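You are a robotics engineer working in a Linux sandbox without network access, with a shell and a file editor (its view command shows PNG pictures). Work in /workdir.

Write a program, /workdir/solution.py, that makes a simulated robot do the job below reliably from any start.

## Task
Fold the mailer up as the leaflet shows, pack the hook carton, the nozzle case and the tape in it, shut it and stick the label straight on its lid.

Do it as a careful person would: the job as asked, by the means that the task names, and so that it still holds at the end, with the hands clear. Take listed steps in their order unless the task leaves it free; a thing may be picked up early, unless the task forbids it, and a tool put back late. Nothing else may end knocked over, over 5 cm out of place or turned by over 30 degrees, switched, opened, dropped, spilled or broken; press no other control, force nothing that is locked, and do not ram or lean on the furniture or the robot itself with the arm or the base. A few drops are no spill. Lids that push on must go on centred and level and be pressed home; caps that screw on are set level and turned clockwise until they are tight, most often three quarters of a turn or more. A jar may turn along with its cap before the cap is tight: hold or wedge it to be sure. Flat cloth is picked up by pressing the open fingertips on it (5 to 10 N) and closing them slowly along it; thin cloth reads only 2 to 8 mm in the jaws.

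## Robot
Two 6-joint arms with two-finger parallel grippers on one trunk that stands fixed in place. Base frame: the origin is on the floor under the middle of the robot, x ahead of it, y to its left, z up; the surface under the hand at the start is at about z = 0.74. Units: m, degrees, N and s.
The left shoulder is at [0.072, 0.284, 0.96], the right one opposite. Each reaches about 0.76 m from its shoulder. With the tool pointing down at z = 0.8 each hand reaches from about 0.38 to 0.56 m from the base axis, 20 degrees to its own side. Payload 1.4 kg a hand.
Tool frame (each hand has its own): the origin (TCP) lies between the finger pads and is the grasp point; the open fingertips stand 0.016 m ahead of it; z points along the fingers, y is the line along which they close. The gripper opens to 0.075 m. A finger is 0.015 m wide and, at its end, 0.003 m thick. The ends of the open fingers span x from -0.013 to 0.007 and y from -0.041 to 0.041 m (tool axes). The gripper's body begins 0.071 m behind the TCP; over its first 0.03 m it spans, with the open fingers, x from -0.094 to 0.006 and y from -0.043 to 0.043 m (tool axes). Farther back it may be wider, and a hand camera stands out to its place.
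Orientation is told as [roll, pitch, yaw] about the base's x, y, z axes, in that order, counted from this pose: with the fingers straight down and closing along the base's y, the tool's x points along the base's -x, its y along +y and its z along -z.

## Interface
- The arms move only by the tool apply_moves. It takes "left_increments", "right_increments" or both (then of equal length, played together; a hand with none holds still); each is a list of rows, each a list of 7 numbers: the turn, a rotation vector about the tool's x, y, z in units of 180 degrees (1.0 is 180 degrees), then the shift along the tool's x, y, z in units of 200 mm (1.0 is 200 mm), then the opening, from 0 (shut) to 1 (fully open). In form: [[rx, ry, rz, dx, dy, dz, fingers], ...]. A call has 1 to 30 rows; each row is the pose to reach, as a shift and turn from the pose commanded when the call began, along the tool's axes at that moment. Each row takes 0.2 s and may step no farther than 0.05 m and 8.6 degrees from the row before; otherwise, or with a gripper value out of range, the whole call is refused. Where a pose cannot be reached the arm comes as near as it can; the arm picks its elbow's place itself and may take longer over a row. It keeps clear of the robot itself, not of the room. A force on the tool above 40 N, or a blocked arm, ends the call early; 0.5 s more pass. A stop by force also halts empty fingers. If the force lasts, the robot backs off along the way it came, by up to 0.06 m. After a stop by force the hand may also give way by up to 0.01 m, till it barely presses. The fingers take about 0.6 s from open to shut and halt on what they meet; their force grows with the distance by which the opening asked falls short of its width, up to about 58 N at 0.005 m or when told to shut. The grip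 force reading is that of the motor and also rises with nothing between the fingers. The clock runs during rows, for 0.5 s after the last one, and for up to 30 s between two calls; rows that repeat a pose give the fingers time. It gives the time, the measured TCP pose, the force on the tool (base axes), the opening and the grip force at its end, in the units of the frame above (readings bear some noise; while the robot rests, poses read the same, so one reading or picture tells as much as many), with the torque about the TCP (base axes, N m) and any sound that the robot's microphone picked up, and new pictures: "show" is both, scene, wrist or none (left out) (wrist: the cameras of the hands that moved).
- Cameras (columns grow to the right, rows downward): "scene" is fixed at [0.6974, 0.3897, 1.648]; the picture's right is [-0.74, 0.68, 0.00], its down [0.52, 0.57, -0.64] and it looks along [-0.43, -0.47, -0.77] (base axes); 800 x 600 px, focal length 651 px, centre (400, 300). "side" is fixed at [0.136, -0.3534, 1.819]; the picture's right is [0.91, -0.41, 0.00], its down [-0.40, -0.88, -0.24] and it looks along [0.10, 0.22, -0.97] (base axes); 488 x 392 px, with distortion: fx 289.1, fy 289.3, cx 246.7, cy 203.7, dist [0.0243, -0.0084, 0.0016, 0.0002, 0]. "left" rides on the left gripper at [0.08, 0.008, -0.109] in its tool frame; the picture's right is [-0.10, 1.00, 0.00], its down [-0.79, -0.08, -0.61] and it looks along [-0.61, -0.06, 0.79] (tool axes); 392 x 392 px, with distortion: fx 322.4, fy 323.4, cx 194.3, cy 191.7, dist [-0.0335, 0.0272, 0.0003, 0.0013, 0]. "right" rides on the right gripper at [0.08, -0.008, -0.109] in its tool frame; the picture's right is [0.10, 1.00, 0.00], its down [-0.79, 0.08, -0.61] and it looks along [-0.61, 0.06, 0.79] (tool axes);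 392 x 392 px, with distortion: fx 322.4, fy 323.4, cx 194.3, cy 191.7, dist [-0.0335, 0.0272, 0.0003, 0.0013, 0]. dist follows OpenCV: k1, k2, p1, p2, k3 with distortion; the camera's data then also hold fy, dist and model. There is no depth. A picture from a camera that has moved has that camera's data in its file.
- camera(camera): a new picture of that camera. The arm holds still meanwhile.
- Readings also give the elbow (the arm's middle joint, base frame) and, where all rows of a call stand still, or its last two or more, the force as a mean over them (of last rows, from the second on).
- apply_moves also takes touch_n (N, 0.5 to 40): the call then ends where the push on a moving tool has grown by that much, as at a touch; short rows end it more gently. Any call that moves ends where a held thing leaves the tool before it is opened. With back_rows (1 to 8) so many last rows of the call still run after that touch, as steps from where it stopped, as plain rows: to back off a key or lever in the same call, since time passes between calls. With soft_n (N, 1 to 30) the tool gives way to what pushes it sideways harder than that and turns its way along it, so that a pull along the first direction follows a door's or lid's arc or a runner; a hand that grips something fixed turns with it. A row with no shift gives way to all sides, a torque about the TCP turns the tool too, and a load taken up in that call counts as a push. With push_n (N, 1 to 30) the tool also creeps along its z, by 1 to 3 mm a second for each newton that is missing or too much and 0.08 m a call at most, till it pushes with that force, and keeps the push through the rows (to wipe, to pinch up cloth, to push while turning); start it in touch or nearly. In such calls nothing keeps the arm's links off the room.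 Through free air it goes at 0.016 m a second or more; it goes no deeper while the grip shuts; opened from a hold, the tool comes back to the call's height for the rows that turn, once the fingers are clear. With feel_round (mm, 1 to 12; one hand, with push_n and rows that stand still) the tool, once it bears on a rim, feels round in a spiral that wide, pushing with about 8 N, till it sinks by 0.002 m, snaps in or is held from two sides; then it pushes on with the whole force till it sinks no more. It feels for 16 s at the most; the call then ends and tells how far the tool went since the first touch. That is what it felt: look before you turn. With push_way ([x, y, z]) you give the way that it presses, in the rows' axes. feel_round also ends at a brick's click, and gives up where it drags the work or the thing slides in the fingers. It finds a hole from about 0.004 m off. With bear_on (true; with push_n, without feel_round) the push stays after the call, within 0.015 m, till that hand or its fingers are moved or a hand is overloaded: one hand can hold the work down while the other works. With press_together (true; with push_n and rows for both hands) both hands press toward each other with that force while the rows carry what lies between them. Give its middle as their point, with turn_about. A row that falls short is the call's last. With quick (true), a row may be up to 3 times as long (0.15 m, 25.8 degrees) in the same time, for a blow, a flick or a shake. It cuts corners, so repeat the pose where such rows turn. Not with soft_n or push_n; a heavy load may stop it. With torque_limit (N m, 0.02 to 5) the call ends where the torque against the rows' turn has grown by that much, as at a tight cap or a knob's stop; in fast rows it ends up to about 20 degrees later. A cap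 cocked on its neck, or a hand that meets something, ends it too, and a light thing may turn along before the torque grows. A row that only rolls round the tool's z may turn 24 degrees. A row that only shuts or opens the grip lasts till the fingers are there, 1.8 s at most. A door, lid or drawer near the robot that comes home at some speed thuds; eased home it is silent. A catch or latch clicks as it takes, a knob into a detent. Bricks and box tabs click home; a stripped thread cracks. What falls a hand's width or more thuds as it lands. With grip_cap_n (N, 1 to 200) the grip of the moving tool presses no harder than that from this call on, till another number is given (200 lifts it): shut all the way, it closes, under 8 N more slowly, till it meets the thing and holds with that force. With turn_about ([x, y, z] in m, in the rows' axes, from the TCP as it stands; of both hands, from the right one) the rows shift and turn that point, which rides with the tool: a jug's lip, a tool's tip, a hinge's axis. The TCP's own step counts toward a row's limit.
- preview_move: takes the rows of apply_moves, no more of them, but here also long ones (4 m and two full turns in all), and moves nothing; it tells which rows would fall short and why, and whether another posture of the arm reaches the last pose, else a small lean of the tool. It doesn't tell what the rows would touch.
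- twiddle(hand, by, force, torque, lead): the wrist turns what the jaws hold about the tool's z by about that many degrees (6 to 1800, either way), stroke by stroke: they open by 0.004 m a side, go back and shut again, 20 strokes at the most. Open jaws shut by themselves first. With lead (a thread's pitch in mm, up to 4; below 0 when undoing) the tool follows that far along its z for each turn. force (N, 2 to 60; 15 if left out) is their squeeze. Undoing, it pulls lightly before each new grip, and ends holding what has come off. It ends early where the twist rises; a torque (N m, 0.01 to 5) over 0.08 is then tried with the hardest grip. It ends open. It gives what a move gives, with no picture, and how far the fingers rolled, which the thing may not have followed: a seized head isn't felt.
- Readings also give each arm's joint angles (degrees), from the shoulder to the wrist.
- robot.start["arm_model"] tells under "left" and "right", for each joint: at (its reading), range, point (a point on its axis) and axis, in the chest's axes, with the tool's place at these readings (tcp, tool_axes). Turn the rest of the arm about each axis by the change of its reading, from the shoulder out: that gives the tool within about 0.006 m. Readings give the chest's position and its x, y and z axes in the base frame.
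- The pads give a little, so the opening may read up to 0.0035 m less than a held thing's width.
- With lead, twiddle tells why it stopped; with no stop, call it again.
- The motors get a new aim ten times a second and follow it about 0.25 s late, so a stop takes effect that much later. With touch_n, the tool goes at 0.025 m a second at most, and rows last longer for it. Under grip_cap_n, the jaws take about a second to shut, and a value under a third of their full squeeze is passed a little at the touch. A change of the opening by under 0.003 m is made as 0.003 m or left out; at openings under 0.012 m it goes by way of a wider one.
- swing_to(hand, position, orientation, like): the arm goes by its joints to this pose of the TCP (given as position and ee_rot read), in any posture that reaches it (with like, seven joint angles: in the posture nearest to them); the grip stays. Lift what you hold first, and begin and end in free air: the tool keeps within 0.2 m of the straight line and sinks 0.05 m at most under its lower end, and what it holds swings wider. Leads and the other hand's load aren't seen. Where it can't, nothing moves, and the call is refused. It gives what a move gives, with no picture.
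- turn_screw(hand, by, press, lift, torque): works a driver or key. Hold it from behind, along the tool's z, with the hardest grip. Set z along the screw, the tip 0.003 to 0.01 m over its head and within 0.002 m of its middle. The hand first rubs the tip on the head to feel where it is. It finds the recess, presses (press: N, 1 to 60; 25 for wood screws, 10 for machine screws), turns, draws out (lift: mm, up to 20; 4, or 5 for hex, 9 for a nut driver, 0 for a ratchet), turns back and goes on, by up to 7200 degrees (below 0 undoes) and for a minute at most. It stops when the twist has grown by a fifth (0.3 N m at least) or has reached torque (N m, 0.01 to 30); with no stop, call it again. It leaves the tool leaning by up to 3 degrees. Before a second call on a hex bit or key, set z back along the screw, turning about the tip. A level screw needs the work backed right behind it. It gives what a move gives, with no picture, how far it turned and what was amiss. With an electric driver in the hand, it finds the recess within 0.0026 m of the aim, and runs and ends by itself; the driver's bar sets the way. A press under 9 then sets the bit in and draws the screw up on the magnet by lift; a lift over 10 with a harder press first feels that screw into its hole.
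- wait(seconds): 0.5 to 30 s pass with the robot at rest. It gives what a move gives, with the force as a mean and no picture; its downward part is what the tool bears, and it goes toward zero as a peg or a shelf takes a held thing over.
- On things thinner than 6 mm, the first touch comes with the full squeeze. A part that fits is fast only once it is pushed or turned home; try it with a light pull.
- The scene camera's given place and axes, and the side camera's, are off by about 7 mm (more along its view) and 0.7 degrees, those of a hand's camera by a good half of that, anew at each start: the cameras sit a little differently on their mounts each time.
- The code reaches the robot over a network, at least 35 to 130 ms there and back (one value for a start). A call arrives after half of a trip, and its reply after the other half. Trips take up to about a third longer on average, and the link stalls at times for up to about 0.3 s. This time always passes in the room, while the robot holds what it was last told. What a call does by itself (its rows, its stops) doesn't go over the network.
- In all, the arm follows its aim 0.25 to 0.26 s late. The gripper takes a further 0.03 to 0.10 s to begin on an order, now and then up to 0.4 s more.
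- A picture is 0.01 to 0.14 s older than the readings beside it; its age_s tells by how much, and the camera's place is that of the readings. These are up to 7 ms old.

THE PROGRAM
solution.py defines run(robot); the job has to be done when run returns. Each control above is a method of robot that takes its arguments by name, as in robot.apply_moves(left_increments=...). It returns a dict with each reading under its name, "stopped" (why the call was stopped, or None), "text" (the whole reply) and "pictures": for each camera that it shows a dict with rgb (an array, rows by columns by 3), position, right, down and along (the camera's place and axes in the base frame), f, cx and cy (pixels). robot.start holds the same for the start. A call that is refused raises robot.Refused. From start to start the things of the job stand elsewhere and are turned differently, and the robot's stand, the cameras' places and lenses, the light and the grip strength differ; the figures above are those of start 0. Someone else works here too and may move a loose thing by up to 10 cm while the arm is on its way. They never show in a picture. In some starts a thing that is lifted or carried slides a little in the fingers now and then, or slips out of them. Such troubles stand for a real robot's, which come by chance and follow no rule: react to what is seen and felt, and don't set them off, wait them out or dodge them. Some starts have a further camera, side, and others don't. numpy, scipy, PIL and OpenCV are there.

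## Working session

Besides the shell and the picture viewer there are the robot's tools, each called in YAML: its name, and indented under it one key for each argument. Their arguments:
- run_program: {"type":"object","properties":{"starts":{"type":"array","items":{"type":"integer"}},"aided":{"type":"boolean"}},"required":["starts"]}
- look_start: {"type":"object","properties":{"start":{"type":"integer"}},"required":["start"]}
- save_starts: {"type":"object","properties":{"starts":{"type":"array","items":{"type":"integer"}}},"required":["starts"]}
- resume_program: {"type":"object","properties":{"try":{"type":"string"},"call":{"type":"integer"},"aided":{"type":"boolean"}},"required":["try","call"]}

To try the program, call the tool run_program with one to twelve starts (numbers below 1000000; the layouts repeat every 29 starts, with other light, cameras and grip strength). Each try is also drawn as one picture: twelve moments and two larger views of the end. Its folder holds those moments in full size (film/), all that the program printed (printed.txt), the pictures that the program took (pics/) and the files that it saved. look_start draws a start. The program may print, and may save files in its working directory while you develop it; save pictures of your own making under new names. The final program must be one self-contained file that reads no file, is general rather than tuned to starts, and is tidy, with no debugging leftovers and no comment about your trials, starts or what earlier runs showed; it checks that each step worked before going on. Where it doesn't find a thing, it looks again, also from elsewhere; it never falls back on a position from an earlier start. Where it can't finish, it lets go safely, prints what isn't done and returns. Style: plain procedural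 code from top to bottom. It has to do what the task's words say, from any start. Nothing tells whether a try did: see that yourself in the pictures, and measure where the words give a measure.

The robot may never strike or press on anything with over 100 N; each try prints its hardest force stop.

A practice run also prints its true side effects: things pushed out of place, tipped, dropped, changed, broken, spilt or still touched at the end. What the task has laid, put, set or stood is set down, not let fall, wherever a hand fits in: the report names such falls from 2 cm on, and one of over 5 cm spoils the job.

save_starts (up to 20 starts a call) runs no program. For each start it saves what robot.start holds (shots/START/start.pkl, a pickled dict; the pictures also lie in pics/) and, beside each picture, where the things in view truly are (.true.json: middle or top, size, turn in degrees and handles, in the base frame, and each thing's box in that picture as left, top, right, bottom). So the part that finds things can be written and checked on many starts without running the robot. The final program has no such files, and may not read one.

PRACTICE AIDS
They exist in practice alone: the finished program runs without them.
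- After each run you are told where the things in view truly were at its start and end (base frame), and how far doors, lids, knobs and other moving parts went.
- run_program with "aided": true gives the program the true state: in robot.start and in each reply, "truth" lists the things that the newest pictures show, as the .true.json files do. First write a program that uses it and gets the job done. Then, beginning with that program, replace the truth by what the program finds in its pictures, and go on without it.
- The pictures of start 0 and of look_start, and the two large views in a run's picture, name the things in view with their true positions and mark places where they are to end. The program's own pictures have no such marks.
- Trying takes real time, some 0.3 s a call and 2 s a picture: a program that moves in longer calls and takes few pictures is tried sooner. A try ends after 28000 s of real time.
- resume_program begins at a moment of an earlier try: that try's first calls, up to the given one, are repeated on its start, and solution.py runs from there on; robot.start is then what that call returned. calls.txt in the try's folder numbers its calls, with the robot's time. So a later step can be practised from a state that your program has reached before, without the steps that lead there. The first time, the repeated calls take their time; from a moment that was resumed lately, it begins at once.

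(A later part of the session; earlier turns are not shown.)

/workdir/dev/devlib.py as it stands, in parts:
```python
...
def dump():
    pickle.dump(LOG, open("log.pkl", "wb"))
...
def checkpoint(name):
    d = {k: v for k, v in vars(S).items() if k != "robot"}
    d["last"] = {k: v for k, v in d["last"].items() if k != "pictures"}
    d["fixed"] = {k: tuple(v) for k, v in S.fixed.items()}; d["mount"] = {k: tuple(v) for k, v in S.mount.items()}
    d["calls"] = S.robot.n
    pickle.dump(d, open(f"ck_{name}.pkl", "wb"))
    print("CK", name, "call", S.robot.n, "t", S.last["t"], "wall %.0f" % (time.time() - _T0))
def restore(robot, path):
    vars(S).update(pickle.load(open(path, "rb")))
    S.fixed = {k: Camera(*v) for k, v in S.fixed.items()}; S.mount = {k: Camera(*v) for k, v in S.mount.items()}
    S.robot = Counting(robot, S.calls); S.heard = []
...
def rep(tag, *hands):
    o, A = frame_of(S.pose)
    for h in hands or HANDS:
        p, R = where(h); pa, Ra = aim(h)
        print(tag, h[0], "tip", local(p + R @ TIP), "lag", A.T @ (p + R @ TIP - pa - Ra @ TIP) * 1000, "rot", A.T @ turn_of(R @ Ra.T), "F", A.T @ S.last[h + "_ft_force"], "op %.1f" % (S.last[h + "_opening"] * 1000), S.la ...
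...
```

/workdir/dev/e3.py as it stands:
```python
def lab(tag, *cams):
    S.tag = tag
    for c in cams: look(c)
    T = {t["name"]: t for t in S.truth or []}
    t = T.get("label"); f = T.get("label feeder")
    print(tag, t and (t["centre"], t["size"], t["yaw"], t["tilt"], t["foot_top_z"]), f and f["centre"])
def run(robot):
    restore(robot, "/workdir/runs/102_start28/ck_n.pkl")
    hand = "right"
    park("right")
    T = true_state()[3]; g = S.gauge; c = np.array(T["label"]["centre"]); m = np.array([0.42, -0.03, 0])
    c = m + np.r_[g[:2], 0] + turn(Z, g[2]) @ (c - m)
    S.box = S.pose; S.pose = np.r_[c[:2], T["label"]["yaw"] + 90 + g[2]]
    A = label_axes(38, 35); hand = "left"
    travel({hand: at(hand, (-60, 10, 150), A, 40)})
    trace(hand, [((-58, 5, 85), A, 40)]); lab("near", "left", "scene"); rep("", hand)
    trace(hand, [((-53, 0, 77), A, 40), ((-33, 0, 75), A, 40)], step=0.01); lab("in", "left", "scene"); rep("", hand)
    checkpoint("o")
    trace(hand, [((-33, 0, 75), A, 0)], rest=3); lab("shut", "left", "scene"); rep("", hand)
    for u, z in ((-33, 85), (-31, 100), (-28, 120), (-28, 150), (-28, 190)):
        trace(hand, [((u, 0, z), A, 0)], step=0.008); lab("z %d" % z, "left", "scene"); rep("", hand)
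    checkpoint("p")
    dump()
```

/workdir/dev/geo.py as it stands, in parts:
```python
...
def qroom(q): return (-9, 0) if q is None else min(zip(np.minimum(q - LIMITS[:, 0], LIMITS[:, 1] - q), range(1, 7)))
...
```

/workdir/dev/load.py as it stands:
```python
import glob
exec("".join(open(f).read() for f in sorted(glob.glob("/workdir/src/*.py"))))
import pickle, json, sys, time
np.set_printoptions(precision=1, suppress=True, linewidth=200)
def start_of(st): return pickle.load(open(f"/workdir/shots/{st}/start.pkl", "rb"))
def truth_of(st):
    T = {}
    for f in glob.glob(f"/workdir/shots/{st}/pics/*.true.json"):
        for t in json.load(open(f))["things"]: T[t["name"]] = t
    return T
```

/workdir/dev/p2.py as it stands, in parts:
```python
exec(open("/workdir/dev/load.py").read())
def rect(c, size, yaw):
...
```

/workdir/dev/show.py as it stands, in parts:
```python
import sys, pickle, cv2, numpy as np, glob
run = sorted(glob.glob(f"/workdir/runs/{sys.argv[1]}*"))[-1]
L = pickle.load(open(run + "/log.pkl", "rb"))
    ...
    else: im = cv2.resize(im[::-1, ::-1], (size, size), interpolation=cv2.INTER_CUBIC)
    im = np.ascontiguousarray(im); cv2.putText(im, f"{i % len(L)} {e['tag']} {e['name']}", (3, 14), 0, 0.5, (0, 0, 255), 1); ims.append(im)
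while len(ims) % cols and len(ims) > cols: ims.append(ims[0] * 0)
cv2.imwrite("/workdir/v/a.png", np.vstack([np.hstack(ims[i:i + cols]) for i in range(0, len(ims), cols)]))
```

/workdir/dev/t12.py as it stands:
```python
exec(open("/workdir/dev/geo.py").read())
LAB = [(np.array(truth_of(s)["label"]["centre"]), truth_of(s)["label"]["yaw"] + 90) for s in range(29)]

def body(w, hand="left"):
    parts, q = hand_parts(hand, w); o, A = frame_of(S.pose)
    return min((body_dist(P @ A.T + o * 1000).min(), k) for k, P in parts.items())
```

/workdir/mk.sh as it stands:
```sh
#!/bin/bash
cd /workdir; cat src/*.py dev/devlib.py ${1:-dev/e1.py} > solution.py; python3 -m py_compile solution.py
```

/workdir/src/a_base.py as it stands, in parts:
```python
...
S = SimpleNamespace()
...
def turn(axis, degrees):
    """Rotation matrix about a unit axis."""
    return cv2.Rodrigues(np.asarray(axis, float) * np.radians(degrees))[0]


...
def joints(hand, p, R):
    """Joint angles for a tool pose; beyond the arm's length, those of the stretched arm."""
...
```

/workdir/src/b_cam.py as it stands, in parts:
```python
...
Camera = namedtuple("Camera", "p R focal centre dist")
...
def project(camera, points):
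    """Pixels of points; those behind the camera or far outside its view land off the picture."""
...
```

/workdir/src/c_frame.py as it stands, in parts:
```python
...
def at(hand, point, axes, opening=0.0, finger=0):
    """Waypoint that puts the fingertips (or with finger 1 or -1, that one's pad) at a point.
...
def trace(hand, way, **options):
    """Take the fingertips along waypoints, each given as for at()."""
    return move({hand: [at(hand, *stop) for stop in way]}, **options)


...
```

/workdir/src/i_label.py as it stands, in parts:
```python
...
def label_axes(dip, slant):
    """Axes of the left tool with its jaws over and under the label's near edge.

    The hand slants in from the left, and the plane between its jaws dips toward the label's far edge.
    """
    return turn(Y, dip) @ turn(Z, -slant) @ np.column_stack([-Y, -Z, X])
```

resume_program:
  try: "102_start28"
  call: 451
  aided: true

```text
start 28: the program crashed; ended at 568 s after 3 calls; force stops 0; side effects: none; picture: runs/104_start28/film.png
truly, at the start (base frame, m): mailer middle [0.33, 0.002, 0.741], turned -86.0 degrees; hook carton middle [0.574, -0.285, 0.752], turned -83.0 degrees; mailer inside top [0.334, 0.002, 0.743], turned -86.0 degrees; nozzle case middle [0.494, -0.289, 0.752], turned -93.0 degrees; tape middle [0.414, -0.293, 0.752], turned 93.0 degrees; label middle [0.349, 0.374, 0.815], turned -88.0 degrees; mailer left outer wall middle [0.321, 0.127, 0.741], turned to -0.0 degrees (shut 90.0, open 0.0); mailer left wall top middle [0.319, 0.163, 0.741], turned to 0.0 degrees (shut 90.0, open 0.0); mailer left back ear middle [0.407, 0.121, 0.741], turned to 0.0 degrees (shut 90.0, open 0.0); mailer left front ear middle [0.237, 0.109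, 0.741], turned to -0.0 degrees (shut 90.0, open 0.0); mailer left inner wall middle [0.316, 0.198, 0.741], turned to 0.0 degrees (shut 90.0, open 0.0); mailer back wall middle [0.416, 0.007, 0.741], turned to -0.0 degrees (shut 90.0, open 0.0); mailer front wall middle [0.244, -0.004, 0.741], turned to 0.0 degrees (shut 90.0, open 0.0); mailer left lid wing middle [0.494, 0.119, 0.741], turned to 0.0 degrees (shut 90.0, open 0.0); mailer lid middle [0.501, 0.013, 0.741], turned to -0.0 degrees (shut 90.0, open 0.0); mailer right outer wall middle [0.338, -0.124, 0.741], turned to -0.0 degrees (shut 90.0, open 0.0)
truly, at the end (base frame, m): label middle [0.349, 0.374, 0.815], turned -88.0 degrees; label feeder middle [0.386, 0.375, 0.777], turned -88.0 degrees; order tray middle [0.494, -0.289, 0.746], turned -87.0 degrees; mailer right wall top middle [0.425, -0.119, 0.807], turned to 81.6 degrees (shut 90.0, open 0.0); mailer right outer wall middle [0.425, -0.122, 0.774], turned to 89.6 degrees (shut 90.0, open 0.0); mailer right inner wall middle [0.425, -0.115, 0.776], turned to 97.7 degrees (shut 90.0, open 0.0); mailer left wall top middle [0.42, 0.062, 0.807], turned to 79.9 degrees (shut 90.0, open 0.0); mailer left outer wall middle [0.42, 0.065, 0.774], turned to 89.7 degrees (shut 90.0, open 0.0); mailer left lid wing middle [0.422, 0.054, 0.78], turned to 89.1 degrees (shut 90.0, open 0.0); mailer front wall middle [0.368, -0.03, 0.774], turned to 89.2 degrees (shut 90.0, open 0.0); mailer lid middle [0.423, -0.029, 0.804], turned to 91.3 degrees (shut 90.0, open 0.0); mailer back wall middle [0.476, -0.027, 0.774], turned to 91.2 degrees (shut 90.0, open 0.0)
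truly, parts that move: mailer left outer wall turns from 90 (shut) to 0 (open) degrees: -0 at the start, -0 to 89.7 on the way, 89.7 at the end; mailer left wall top turns from 90 (shut) to 0 (open) degrees: 0 at the start, 0 to 79.9 on the way, 79.9 at the end; mailer left back ear turns from 90 (shut) to 0 (open) degrees: 0 at the start, 0 to 0 on the way, 0 at the end; mailer left front ear turns from 90 (shut) to 0 (open) degrees: -0 at the start, -0 to 89.5 on the way, 89.5 at the end; mailer left inner wall turns from 90 (shut) to 0 (open) degrees: 0 at the start, 0 to 99.4 on the way, 99.4 at the end; mailer back wall turns from 90 (shut) to 0 (open) degrees: -0 at the start, -0 to 91.2 on the way, 91.2 at the end; mailer front wall turns from 90 (shut) to 0 (open) degrees: 0 at the start, 0 to 89.2 on the way, 89.2 at the end; mailer left lid wing turns from 90 (shut) to 0 (open) degrees: 0 at the start, 0 to 89.1 on the way, 89.1 at the end
Traceback (most recent call last):
  File "solution.py", line 1185, in run
    T = true_state()[3]; g = S.gauge; c = np.array(T["label"]["centre"]); m = np.array([0.42, -0.03, 0])
        ~~~~~~~~~~^^
  File "solution.py", line 1128, in true_state
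    m = T["mailer"]; pose = np.array([*m["centre"][:2], (m["yaw"] + 90 + 90) % 180 - 90])
        ~^^^^^^^^^^
KeyError: 'mailer'
```

```bash
cd /workdir && python3 - <<'EOF'
import pickle
L = pickle.load(open("runs/102_start28/log.pkl", "rb"))
for t in L[-1]["truth"] + L[-2]["truth"]:
    if t["name"] in ("mailer", "mailer lid", "mailer front wall", "mailer back wall", "mailer left outer wall"): print(t)
EOF
```

```text
{'name': 'mailer', 'centre': [0.422, -0.029, 0.741], 'size': [0.186, 0.108, 0.003], 'yaw': -88.0, 'tilt': 0, 'foot_top_z': [0.74, 0.743]}
{'name': 'mailer lid', 'centre': [0.423, -0.029, 0.804], 'moves': 'turns', 'axis': [0.03, -1.0, 0.0], 'pivot': [0.475, -0.027, 0.806], 'now': 91.3, 'shut_open': [90.0, 0.0]}
{'name': 'mailer front wall', 'centre': [0.368, -0.03, 0.774], 'moves': 'turns', 'axis': [-0.03, 1.0, 0.0], 'pivot': [0.368, -0.03, 0.741], 'now': 89.2, 'shut_open': [90.0, 0.0]}
{'name': 'mailer back wall', 'centre': [0.476, -0.027, 0.774], 'moves': 'turns', 'axis': [0.03, -1.0, 0.0], 'pivot': [0.476, -0.027, 0.741], 'now': 91.2, 'shut_open': [90.0, 0.0]}
{'name': 'mailer left outer wall', 'centre': [0.42, 0.065, 0.774], 'moves': 'turns', 'axis': [1.0, 0.03, 0.0], 'pivot': [0.42, 0.065, 0.741], 'now': 89.7, 'shut_open': [90.0, 0.0]}
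{'name': 'mailer', 'centre': [0.422, -0.029, 0.741], 'size': [0.186, 0.108, 0.003], 'yaw': -88.0, 'tilt': 0, 'foot_top_z': [0.74, 0.743]}
{'name': 'mailer lid', 'centre': [0.423, -0.029, 0.804], 'moves': 'turns', 'axis': [0.03, -1.0, 0.0], 'pivot': [0.475, -0.027, 0.806], 'now': 91.3, 'shut_open': [90.0, 0.0]}
{'name': 'mailer front wall', 'centre': [0.368, -0.03, 0.774], 'moves': 'turns', 'axis': [-0.03, 1.0, 0.0], 'pivot': [0.368, -0.03, 0.741], 'now': 89.2, 'shut_open': [90.0, 0.0]}
{'name': 'mailer back wall', 'centre': [0.476, -0.027, 0.774], 'moves': 'turns', 'axis': [0.03, -1.0, 0.0], 'pivot': [0.476, -0.027, 0.741], 'now': 91.2, 'shut_open': [90.0, 0.0]}
```

```bash
cd /workdir && python3 - <<'EOF'
s = open("dev/devlib.py").read()
s = s.replace('''    m = T["mailer"]; pose = np.array(''', '''    if "mailer" not in T:
        cs = []
        for n, k in (("back wall", 0.054), ("front wall", -0.054), ("lid", 0.053)):
            if "mailer " + n in T:
                t = T["mailer " + n]; a = np.array(t["axis"]) * np.sign(t["axis"][1]); yw = np.degrees(np.arctan2(-a[0], a[1]))
                cs.append(np.r_[np.array(t["pivot"][:2]) - k * turn(Z, yw)[:2, 0], yw])
        c = np.mean(cs, 0); T["mailer"] = dict(centre=[*c[:2], 0.741], yaw=c[2] - 90, tilt=0)
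    m = T["mailer"]; pose = np.array(''')
open("dev/devlib.py", "w").write(s)
EOF
./mk.sh dev/e3.py
```

```text
(no output)
```

resume_program:
  try: "102_start28"
  call: 451
  aided: true

```text
start 28: the program ran to its end; ended at 584 s after 28 calls; force stops 0; side effects: order label feed tipped; order label is still touched; picture: runs/105_start28/film.png
truly, at the start (base frame, m): mailer middle [0.33, 0.002, 0.741], turned -86.0 degrees; hook carton middle [0.574, -0.285, 0.752], turned -83.0 degrees; mailer inside top [0.334, 0.002, 0.743], turned -86.0 degrees; nozzle case middle [0.494, -0.289, 0.752], turned -93.0 degrees; tape middle [0.414, -0.293, 0.752], turned 93.0 degrees; label middle [0.349, 0.374, 0.815], turned -88.0 degrees; mailer left outer wall middle [0.321, 0.127, 0.741], turned to -0.0 degrees (shut 90.0, open 0.0); mailer left wall top middle [0.319, 0.163, 0.741], turned to 0.0 degrees (shut 90.0, open 0.0); mailer left back ear middle [0.407, 0.121, 0.741], turned to 0.0 degrees (shut 90.0, open 0.0); mailer left front ear middle [0.237, 0.109, 0.741], turned to -0.0 degrees (shut 90.0, open 0.0); mailer left inner wall middle [0.316, 0.198, 0.741], turned to 0.0 degrees (shut 90.0, open 0.0); mailer back wall middle [0.416, 0.007, 0.741], turned to -0.0 degrees (shut 90.0, open 0.0); mailer front wall middle [0.244, -0.004, 0.741], turned to 0.0 degrees (shut 90.0, open 0.0); mailer left lid wing middle [0.494, 0.119, 0.741], turned to 0.0 degrees (shut 90.0, open 0.0); mailer lid middle [0.501, 0.013, 0.741], turned to -0.0 degrees (shut 90.0, open 0.0); mailer right outer wall middle [0.338, -0.124, 0.741], turned to -0.0 degrees (shut 90.0, open 0.0)
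truly, at the end (base frame, m): label middle [0.332, 0.389, 0.868], turned -92.0 degrees; label feeder middle [0.328, 0.395, 0.816], turned -92.0 degrees; order tray middle [0.494, -0.289, 0.746], turned -87.0 degrees; mailer right wall top middle [0.425, -0.119, 0.807], turned to 81.6 degrees (shut 90.0, open 0.0); mailer right outer wall middle [0.425, -0.122, 0.774], turned to 89.6 degrees (shut 90.0, open 0.0); mailer right inner wall middle [0.425, -0.115, 0.776], turned to 97.7 degrees (shut 90.0, open 0.0); mailer left wall top middle [0.42, 0.062, 0.807], turned to 79.9 degrees (shut 90.0, open 0.0); mailer left outer wall middle [0.42, 0.065, 0.774], turned to 89.7 degrees (shut 90.0, open 0.0); mailer left lid wing middle [0.422, 0.054, 0.78], turned to 89.1 degrees (shut 90.0, open 0.0); mailer front wall middle [0.368, -0.03, 0.774], turned to 89.2 degrees (shut 90.0, open 0.0); mailer lid middle [0.423, -0.029, 0.804], turned to 91.3 degrees (shut 90.0, open 0.0); mailer back wall middle [0.476, -0.027, 0.774], turned to 91.2 degrees (shut 90.0, open 0.0)
truly, parts that move: mailer left outer wall turns from 90 (shut) to 0 (open) degrees: -0 at the start, -0 to 89.7 on the way, 89.7 at the end; mailer left wall top turns from 90 (shut) to 0 (open) degrees: 0 at the start, 0 to 79.9 on the way, 79.9 at the end; mailer left back ear turns from 90 (shut) to 0 (open) degrees: 0 at the start, 0 to 0 on the way, 0 at the end; mailer left front ear turns from 90 (shut) to 0 (open) degrees: -0 at the start, -0 to 89.5 on the way, 89.5 at the end; mailer left inner wall turns from 90 (shut) to 0 (open) degrees: 0 at the start, 0 to 99.4 on the way, 99.4 at the end; mailer back wall turns from 90 (shut) to 0 (open) degrees: -0 at the start, -0 to 91.2 on the way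, 91.2 at the end; mailer front wall turns from 90 (shut) to 0 (open) degrees: 0 at the start, 0 to 89.2 on the way, 89.2 at the end; mailer left lid wing turns from 90 (shut) to 0 (open) degrees: 0 at the start, 0 to 89.1 on the way, 89.1 at the end
near ([0.349, 0.374, 0.815], [0.1, 0.091, 0.0], -88.0, 0, [0.814, 0.816]) [0.386, 0.375, 0.777]
 l tip [-59.2   3.7  87.4] lag [-1.2 -1.3  2.4] rot [ 0.2  0.7 -0.3] F [-0.9  1.5 -0.1] op 40.2 
in ([0.349, 0.374, 0.815], [0.1, 0.091, 0.0], -88.0, 0, [0.814, 0.816]) [0.386, 0.375, 0.777]
 l tip [-34.4  -2.   76.1] lag [-1.4 -2.   1.1] rot [0.1 0.4 0.1] F [-0.1 -0.8  2. ] op 40.2 
CK o call 461 t 574.4 wall 9
shut ([0.35, 0.374, 0.824], [0.1, 0.091, 0.0], -88.0, 0, [0.814, 0.834]) [0.387, 0.375, 0.777]
 l tip [-33.8  -3.1  84.8] lag [-0.8 -3.1  9.8] rot [-1.  -1.7 -0.1] F [-10.3   6.6  10.7] op 0.3 
z 85 ([0.35, 0.374, 0.824], [0.1, 0.091, 0.0], -88.0, 0, [0.814, 0.834]) [0.387, 0.375, 0.777]
 l tip [-34.4  -1.8  86.3] lag [-1.4 -1.8  1.3] rot [ 0.1  0.1 -0.2] F [-0.4  1.2 -4.3] op 0.3 
z 100 ([0.347, 0.376, 0.825], [0.1, 0.091, 0.0], -88.0, 0, [0.814, 0.836]) [0.384, 0.377, 0.777]
 l tip [-37.    1.5  88.4] lag [ -6.    1.5 -11.6] rot [ 2.   3.9 -0.1] F [  5.3  -2.1 -15. ] op 0.3 
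z 120 ([0.348, 0.379, 0.836], [0.1, 0.091, 0.0], -89.0, 7, [0.821, 0.851]) [0.381, 0.38, 0.785]
 l tip [-34.9   4.  101.9] lag [ -6.9   4.  -18.1] rot [ 3.6  4.8 -0.2] F [  2.1  -0.2 -14.8] op 0.3 
z 150 ([0.345, 0.384, 0.852], [0.1, 0.091, 0.0], -90.0, 20, [0.829, 0.876]) [0.367, 0.386, 0.798]
 l tip [-36.    8.5 125.8] lag [ -8.    8.5 -24.2] rot [ 5.7  5.4 -0.6] F [  2.4   1.6 -16.9] op 0.3 
z 190 ([0.332, 0.389, 0.868], [0.1, 0.091, 0.0], -92.0, 50, [0.828, 0.908]) [0.328, 0.395, 0.816]
 l tip [-42.5  12.3 154.6] lag [-14.5  12.3 -35.4] rot [ 8.7  7.3 -1.9] F [  0.2   0.2 -21.4] op 0.3 
CK p call 479 t 583.4 wall 29
```

```bash
cd /workdir && cat > dev/show2.py <<'EOF'
import sys, pickle, cv2, numpy as np, glob
# show2 RUN idx size cols x y z half
run = sorted(glob.glob(f"/workdir/runs/{sys.argv[1]}*"))[-1]
L = pickle.load(open(run + "/log.pkl", "rb"))
idx = eval("list(" + sys.argv[2] + ")"); size = int(sys.argv[3]); cols = int(sys.argv[4]); c = np.array(list(map(float, sys.argv[5:8]))); half = float(sys.argv[8])
exec(open("/workdir/dev/load.py").read())
ims = []
for i in idx:
    e = L[i]; im = e["rgb"][..., ::-1]
    if e["name"] in ("scene", "side"):
        cam = Camera(*e["cam"]); q = project(cam, c); r = cam.focal[0] * half / np.linalg.norm(c - cam.p)
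        M = np.array([[size / 2 / r, 0, size / 2 - q[0] * size / 2 / r], [0, size / 2 / r, size / 2 - q[1] * size / 2 / r]])
        im = cv2.warpAffine(im, M, (size, size), flags=cv2.INTER_CUBIC)
    else: im = cv2.resize(im, (size, size), interpolation=cv2.INTER_CUBIC)
    im = np.ascontiguousarray(im); cv2.putText(im, f"{i % len(L)} {e['tag']} {e['name']}", (3, 14), 0, 0.5, (0, 0, 255), 1); ims.append(im)
while len(ims) % cols and len(ims) > cols: ims.append(ims[0] * 0)
cv2.imwrite("/workdir/v/a.png", np.vstack([np.hstack(ims[i:i + cols]) for i in range(0, len(ims), cols)]))
EOF
python3 dev/show2.py 105 "[4,6,10,16,5,7,11,17]" 390 4 0.34 0.38 0.83 0.12
```

```text
(no output)
```

View /workdir/v/a.png

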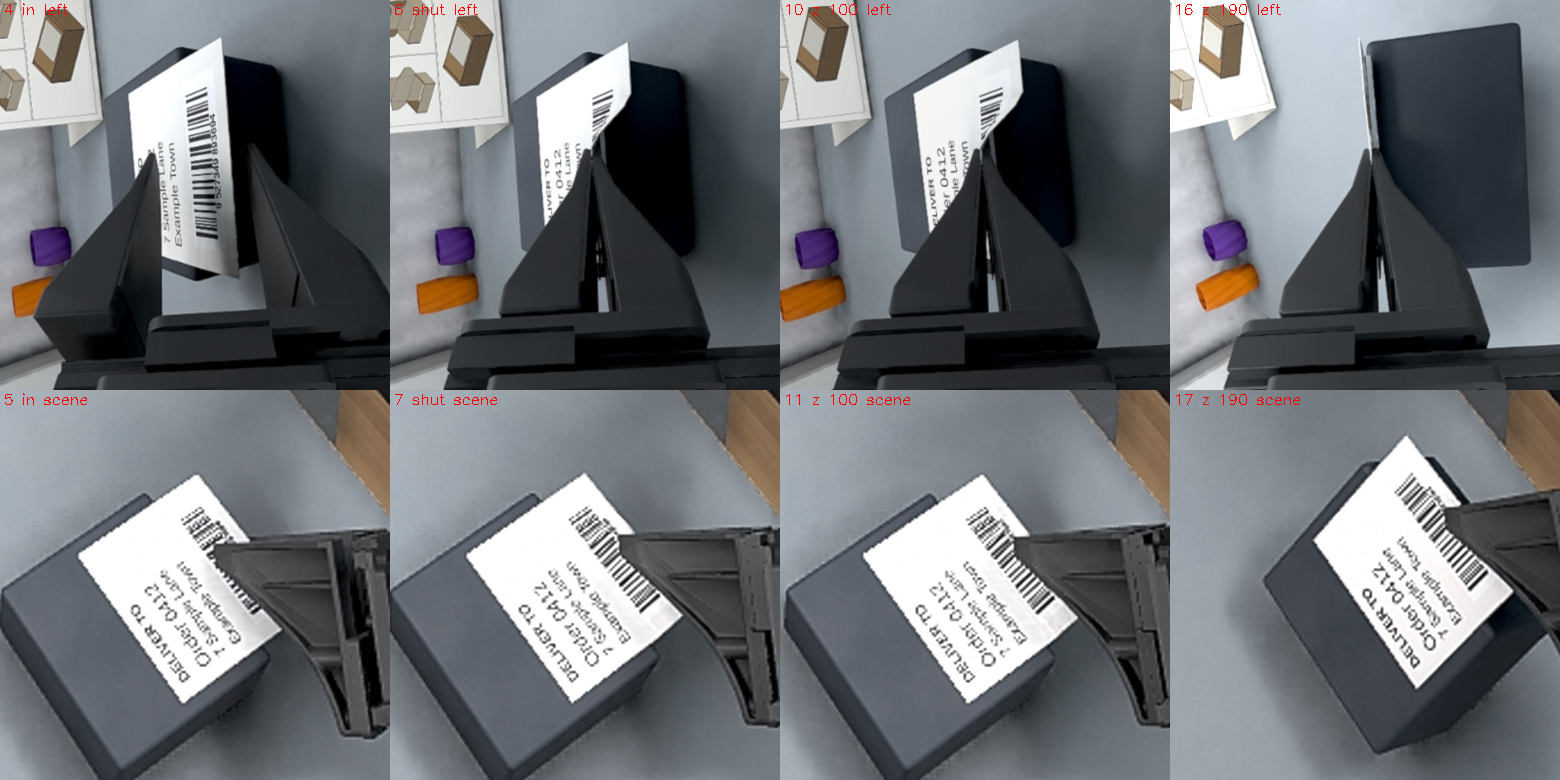

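```bash
cd /workdir && python3 - <<'EOF'
s = open("dev/e3.py").read()
s = s[:s.index("def run")] + '''def run(robot):
    restore(robot, "/workdir/runs/105_start28/ck_o.pkl")
    hand = "left"; A = label_axes(32, 35)
    u, z = -15.2 - 18 * np.cos(np.radians(32)), 75 + 18 * np.sin(np.radians(32))
    trace(hand, [((u, 0, z), A, 0)], rest=3); lab("shut", "left", "scene"); rep("", hand)
    for d in (4, 8, 13, 19, 26):
        trace(hand, [((u - d, 0, z + d * 0.2), A, 0)], step=0.004); lab("d %d" % d, "left", "scene"); rep("", hand)
    checkpoint("p")
    dump()
'''
open("dev/e3.py", "w").write(s)
EOF
./mk.sh dev/e3.py
```

```text
(no output)
```

resume_program:
  try: "105_start28"
  call: 461
  aided: true

```text
start 28: the program ran to its end; ended at 582 s after 18 calls; force stops 0; side effects: order label is still touched; picture: runs/106_start28/film.png
truly, at the start (base frame, m): mailer middle [0.33, 0.002, 0.741], turned -86.0 degrees; hook carton middle [0.574, -0.285, 0.752], turned -83.0 degrees; mailer inside top [0.334, 0.002, 0.743], turned -86.0 degrees; nozzle case middle [0.494, -0.289, 0.752], turned -93.0 degrees; tape middle [0.414, -0.293, 0.752], turned 93.0 degrees; label middle [0.349, 0.374, 0.815], turned -88.0 degrees; mailer left outer wall middle [0.321, 0.127, 0.741], turned to -0.0 degrees (shut 90.0, open 0.0); mailer left wall top middle [0.319, 0.163, 0.741], turned to 0.0 degrees (shut 90.0, open 0.0); mailer left back ear middle [0.407, 0.121, 0.741], turned to 0.0 degrees (shut 90.0, open 0.0); mailer left front ear middle [0.237, 0.109, 0.741], turned to -0.0 degrees (shut 90.0, open 0.0); mailer left inner wall middle [0.316, 0.198, 0.741], turned to 0.0 degrees (shut 90.0, open 0.0); mailer back wall middle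 [0.416, 0.007, 0.741], turned to -0.0 degrees (shut 90.0, open 0.0); mailer front wall middle [0.244, -0.004, 0.741], turned to 0.0 degrees (shut 90.0, open 0.0); mailer left lid wing middle [0.494, 0.119, 0.741], turned to 0.0 degrees (shut 90.0, open 0.0); mailer lid middle [0.501, 0.013, 0.741], turned to -0.0 degrees (shut 90.0, open 0.0); mailer right outer wall middle [0.338, -0.124, 0.741], turned to -0.0 degrees (shut 90.0, open 0.0)
truly, at the end (base frame, m): label middle [0.332, 0.379, 0.823], turned -88.0 degrees; label feeder middle [0.369, 0.381, 0.777], turned -88.0 degrees; order tray middle [0.494, -0.289, 0.746], turned -87.0 degrees; mailer right wall top middle [0.425, -0.119, 0.807], turned to 81.6 degrees (shut 90.0, open 0.0); mailer right outer wall middle [0.425, -0.122, 0.774], turned to 89.6 degrees (shut 90.0, open 0.0); mailer left wall top middle [0.42, 0.062, 0.807], turned to 79.9 degrees (shut 90.0, open 0.0); mailer left outer wall middle [0.42, 0.065, 0.774], turned to 89.7 degrees (shut 90.0, open 0.0); mailer right inner wall middle [0.425, -0.115, 0.776], turned to 97.7 degrees (shut 90.0, open 0.0); mailer left lid wing middle [0.422, 0.054, 0.78], turned to 89.1 degrees (shut 90.0, open 0.0); mailer front wall middle [0.368, -0.03, 0.774], turned to 89.2 degrees (shut 90.0, open 0.0); mailer lid middle [0.423, -0.029, 0.804], turned to 91.3 degrees (shut 90.0, open 0.0); mailer back wall middle [0.476, -0.027, 0.774], turned to 91.2 degrees (shut 90.0, open 0.0)
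truly, parts that move: mailer left outer wall turns from 90 (shut) to 0 (open) degrees: -0 at the start, -0 to 89.7 on the way, 89.7 at the end; mailer left wall top turns from 90 (shut) to 0 (open) degrees: 0 at the start, 0 to 79.9 on the way, 79.9 at the end; mailer left back ear turns from 90 (shut) to 0 (open) degrees: 0 at the start, 0 to 0 on the way, 0 at the end; mailer left front ear turns from 90 (shut) to 0 (open) degrees: -0 at the start, -0 to 89.5 on the way, 89.5 at the end; mailer left inner wall turns from 90 (shut) to 0 (open) degrees: 0 at the start, 0 to 99.4 on the way, 99.4 at the end; mailer back wall turns from 90 (shut) to 0 (open) degrees: -0 at the start, -0 to 91.2 on the way, 91.2 at the end; mailer front wall turns from 90 (shut) to 0 (open) degrees: 0 at the start, 0 to 89.2 on the way, 89.2 at the end; mailer left lid wing turns from 90 (shut) to 0 (open) degrees: 0 at the start, 0 to 89.1 on the way, 89.1 at the end
shut ([0.35, 0.374, 0.823], [0.1, 0.091, 0.0], -88.0, 0, [0.814, 0.832]) [0.386, 0.375, 0.777]
 l tip [-34.9  -3.3  85.1] lag [-4.4 -3.3  0.6] rot [-0.1  1.2 -0.4] F [-5.5  3.   2.1] op 0.3 
d 4 ([0.35, 0.374, 0.823], [0.1, 0.091, 0.0], -88.0, 0, [0.814, 0.832]) [0.386, 0.375, 0.777]
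 l tip [-35.9  -2.1  84.8] lag [-1.5 -2.1 -0.5] rot [ 0.   1.1 -0.2] F [ 2.5  0.2 -1.5] op 0.3 
d 8 ([0.349, 0.374, 0.823], [0.1, 0.091, 0.0], -88.0, 0, [0.814, 0.832]) [0.385, 0.376, 0.777]
 l tip [-38.   -0.3  84.6] lag [ 0.4 -0.3 -1.5] rot [ 0.5  0.6 -0.1] F [10.1 -5.3 -5.6] op 0.3 
d 13 ([0.346, 0.376, 0.823], [0.1, 0.091, 0.0], -88.0, 0, [0.814, 0.832]) [0.382, 0.377, 0.777]
 l tip [-40.7   1.4  84.7] lag [ 2.8  1.4 -2.5] rot [ 0.9  0.5 -0. ] F [10.2 -2.  -8.1] op 0.3 
d 19 ([0.339, 0.378, 0.823], [0.1, 0.091, 0.0], -88.0, 0, [0.814, 0.832]) [0.376, 0.379, 0.777]
 l tip [-47.1   2.8  84.5] lag [ 2.4  2.8 -3.8] rot [1.3 0.6 0.2] F [ 8.3 -3.8 -4.3] op 0.3 
d 26 ([0.332, 0.379, 0.823], [0.1, 0.091, 0.0], -88.0, 0, [0.814, 0.832]) [0.369, 0.381, 0.777]
 l tip [-54.2   4.2  84.3] lag [ 2.3  4.2 -5.4] rot [1.7 0.9 0.2] F [ 6.1 -0.8 -8.6] op 0.3 
CK p call 479 t 582.0 wall 26
```

```bash
cd /workdir && python3 - <<'EOF'
s = open("dev/e3.py").read()
s = s[:s.index("def run")] + '''def run(robot):
    restore(robot, "/workdir/runs/105_start28/ck_o.pkl")
    hand = "left"
    def st(b, du=0, dz=0): return (np.array([-18 - 19 * np.cos(np.radians(b)) + du, -3, 75 + 19 * np.sin(np.radians(b)) + dz]), label_axes(b, 35), 0)
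    trace(hand, [st(32)], rest=3); lab("shut", "left", "scene"); rep("", hand)
    for b, du, dz in ((50, 0, 0), (70, 0, 0), (88, 0, 0), (88, 1, 5), (88, 3, 10), (88, 6, 16), (88, 12, 24)):
        trace(hand, [st(b, du, dz)], step=0.004, swing=5); lab("b %d %d" % (b, dz), "left", "scene"); rep("", hand)
    checkpoint("p")
    dump()
'''
open("dev/e3.py", "w").write(s)
exec(open("/workdir/dev/t12.py").read())
S.pose = np.array([0.357, 0.374, 2])
for b in (32, 50, 70, 88, 100, 110): print(b, qroom(joints("left", *at("left", np.array([-18, 0, 94.]), label_axes(b, 35))[:2])))
EOF
./mk.sh dev/e3.py
```

```text
32 (np.float64(23.754864794765435), 5)
50 (np.float64(36.9518018686638), 5)
70 (np.float64(42.52831586377777), 4)
88 (np.float64(27.34888211666174), 4)
100 (np.float64(16.949190985900117), 4)
110 (np.float64(8.060353727676969), 4)
```

resume_program:
  try: "105_start28"
  call: 461
  aided: true

```text
start 28: the program ran to its end; ended at 586 s after 24 calls; force stops 0; side effects: order label is still touched; order label does not stay where it was left; picture: runs/107_start28/film.png
truly, at the start (base frame, m): mailer middle [0.33, 0.002, 0.741], turned -86.0 degrees; hook carton middle [0.574, -0.285, 0.752], turned -83.0 degrees; mailer inside top [0.334, 0.002, 0.743], turned -86.0 degrees; nozzle case middle [0.494, -0.289, 0.752], turned -93.0 degrees; tape middle [0.414, -0.293, 0.752], turned 93.0 degrees; label middle [0.349, 0.374, 0.815], turned -88.0 degrees; mailer left outer wall middle [0.321, 0.127, 0.741], turned to -0.0 degrees (shut 90.0, open 0.0); mailer left wall top middle [0.319, 0.163, 0.741], turned to 0.0 degrees (shut 90.0, open 0.0); mailer left back ear middle [0.407, 0.121, 0.741], turned to 0.0 degrees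 (shut 90.0, open 0.0); mailer left front ear middle [0.237, 0.109, 0.741], turned to -0.0 degrees (shut 90.0, open 0.0); mailer left inner wall middle [0.316, 0.198, 0.741], turned to 0.0 degrees (shut 90.0, open 0.0); mailer back wall middle [0.416, 0.007, 0.741], turned to -0.0 degrees (shut 90.0, open 0.0); mailer front wall middle [0.244, -0.004, 0.741], turned to 0.0 degrees (shut 90.0, open 0.0); mailer left lid wing middle [0.494, 0.119, 0.741], turned to 0.0 degrees (shut 90.0, open 0.0); mailer lid middle [0.501, 0.013, 0.741], turned to -0.0 degrees (shut 90.0, open 0.0); mailer right outer wall middle [0.338, -0.124, 0.741], turned to -0.0 degrees (shut 90.0, open 0.0)
truly, at the end (base frame, m): label middle [0.359, 0.375, 0.839], turned -89.0 degrees; label feeder middle [0.391, 0.376, 0.783], turned -89.0 degrees; order tray middle [0.494, -0.289, 0.746], turned -87.0 degrees; mailer right wall top middle [0.425, -0.119, 0.807], turned to 81.6 degrees (shut 90.0, open 0.0); mailer left wall top middle [0.42, 0.062, 0.807], turned to 79.9 degrees (shut 90.0, open 0.0); mailer left outer wall middle [0.42, 0.065, 0.774], turned to 89.7 degrees (shut 90.0, open 0.0); mailer right outer wall middle [0.425, -0.122, 0.774], turned to 89.6 degrees (shut 90.0, open 0.0); mailer left lid wing middle [0.422, 0.054, 0.78], turned to 89.1 degrees (shut 90.0, open 0.0); mailer right inner wall middle [0.425, -0.115, 0.776], turned to 97.7 degrees (shut 90.0, open 0.0); mailer front wall middle [0.368, -0.03, 0.774], turned to 89.2 degrees (shut 90.0, open 0.0); mailer lid middle [0.423, -0.029, 0.804], turned to 91.3 degrees (shut 90.0, open 0.0); mailer back wall middle [0.476, -0.027, 0.774], turned to 91.2 degrees (shut 90.0, open 0.0)
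truly, parts that move: mailer left outer wall turns from 90 (shut) to 0 (open) degrees: -0 at the start, -0 to 89.7 on the way, 89.7 at the end; mailer left wall top turns from 90 (shut) to 0 (open) degrees: 0 at the start, 0 to 79.9 on the way, 79.9 at the end; mailer left back ear turns from 90 (shut) to 0 (open) degrees: 0 at the start, 0 to 0 on the way, 0 at the end; mailer left front ear turns from 90 (shut) to 0 (open) degrees: -0 at the start, -0 to -0 on the way, -0 at the end; mailer left inner wall turns from 90 (shut) to 0 (open) degrees: 0 at the start, 0 to 0 on the way, 0 at the end; mailer back wall turns from 90 (shut) to 0 (open) degrees: -0 at the start, -0 to 91.2 on the way, 91.2 at the end; mailer front wall turns from 90 (shut) to 0 (open) degrees: 0 at the start, 0 to 89.2 on the way, 89.2 at the end; mailer left lid wing turns from 90 (shut) to 0 (open) degrees: 0 at the start, 0 to 89.1 on the way, 89.1 at the end
shut ([0.35, 0.374, 0.823], [0.1, 0.091, 0.0], -88.0, 0, [0.814, 0.832]) [0.386, 0.375, 0.777]
 l tip [-35.5  -3.7  84.8] lag [-1.4 -0.7 -0.2] rot [ 0.3  0.7 -0.1] F [-1.6  5.  -0.5] op 0.3 
b 50 0 ([0.35, 0.374, 0.827], [0.1, 0.091, 0.0], -88.0, 0, [0.814, 0.839]) [0.386, 0.375, 0.777]
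 l tip [-31.8  -3.3  88.8] lag [-1.6 -0.3 -0.8] rot [ 0.4  0.5 -0.1] F [-0.8 -1.9 -1.6] op 0.3 
b 70 0 ([0.35, 0.374, 0.829], [0.1, 0.091, 0.0], -88.0, 0, [0.814, 0.844]) [0.386, 0.375, 0.777]
 l tip [-26.4  -2.2  92.3] lag [-1.9  0.8 -0.5] rot [0.7 0.8 0. ] F [-2.  -1.6 -1.7] op 0.3 
b 88 0 ([0.35, 0.374, 0.83], [0.1, 0.091, 0.0], -88.0, 0, [0.814, 0.846]) [0.386, 0.375, 0.777]
 l tip [-20.2  -2.   93.7] lag [-1.5  1.  -0.3] rot [ 0.5  0.6 -0.2] F [-2.5 -0.6 -0.6] op 0.3 
b 88 5 ([0.35, 0.374, 0.83], [0.1, 0.091, 0.0], -88.0, 0, [0.814, 0.846]) [0.386, 0.375, 0.777]
 l tip [-19.8  -0.8  95.8] lag [-2.1  2.2 -3.2] rot [ 0.8  1.1 -0.2] F [-1.6 -1.4 -3.6] op 0.3 
b 88 10 ([0.35, 0.374, 0.83], [0.1, 0.091, 0.0], -88.0, 0, [0.814, 0.846]) [0.387, 0.375, 0.777]
 l tip [-19.2  -0.8  97.7] lag [-3.5  2.2 -6.3] rot [ 1.2  1.7 -0.3] F [-1.6 -3.3 -7.7] op 0.3 
b 88 16 ([0.353, 0.375, 0.834], [0.1, 0.091, 0.0], -89.0, 2, [0.817, 0.85]) [0.388, 0.376, 0.78]
 l tip [-16.1  -0.3 101.8] lag [-3.4  2.7 -8.2] rot [ 1.7  1.4 -0.7] F [ -3.1  -1.2 -10.2] op 0.3 
b 88 24 ([0.359, 0.375, 0.839], [0.1, 0.091, 0.0], -89.0, 6, [0.82, 0.857]) [0.391, 0.376, 0.783]
 l tip [-10.1   1.4 109.1] lag [-3.4  4.4 -8.9] rot [ 2.1  1.3 -1. ] F [ -1.4  -2.  -11.1] op 0.3 
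CK p call 485 t 585.7 wall 30
```

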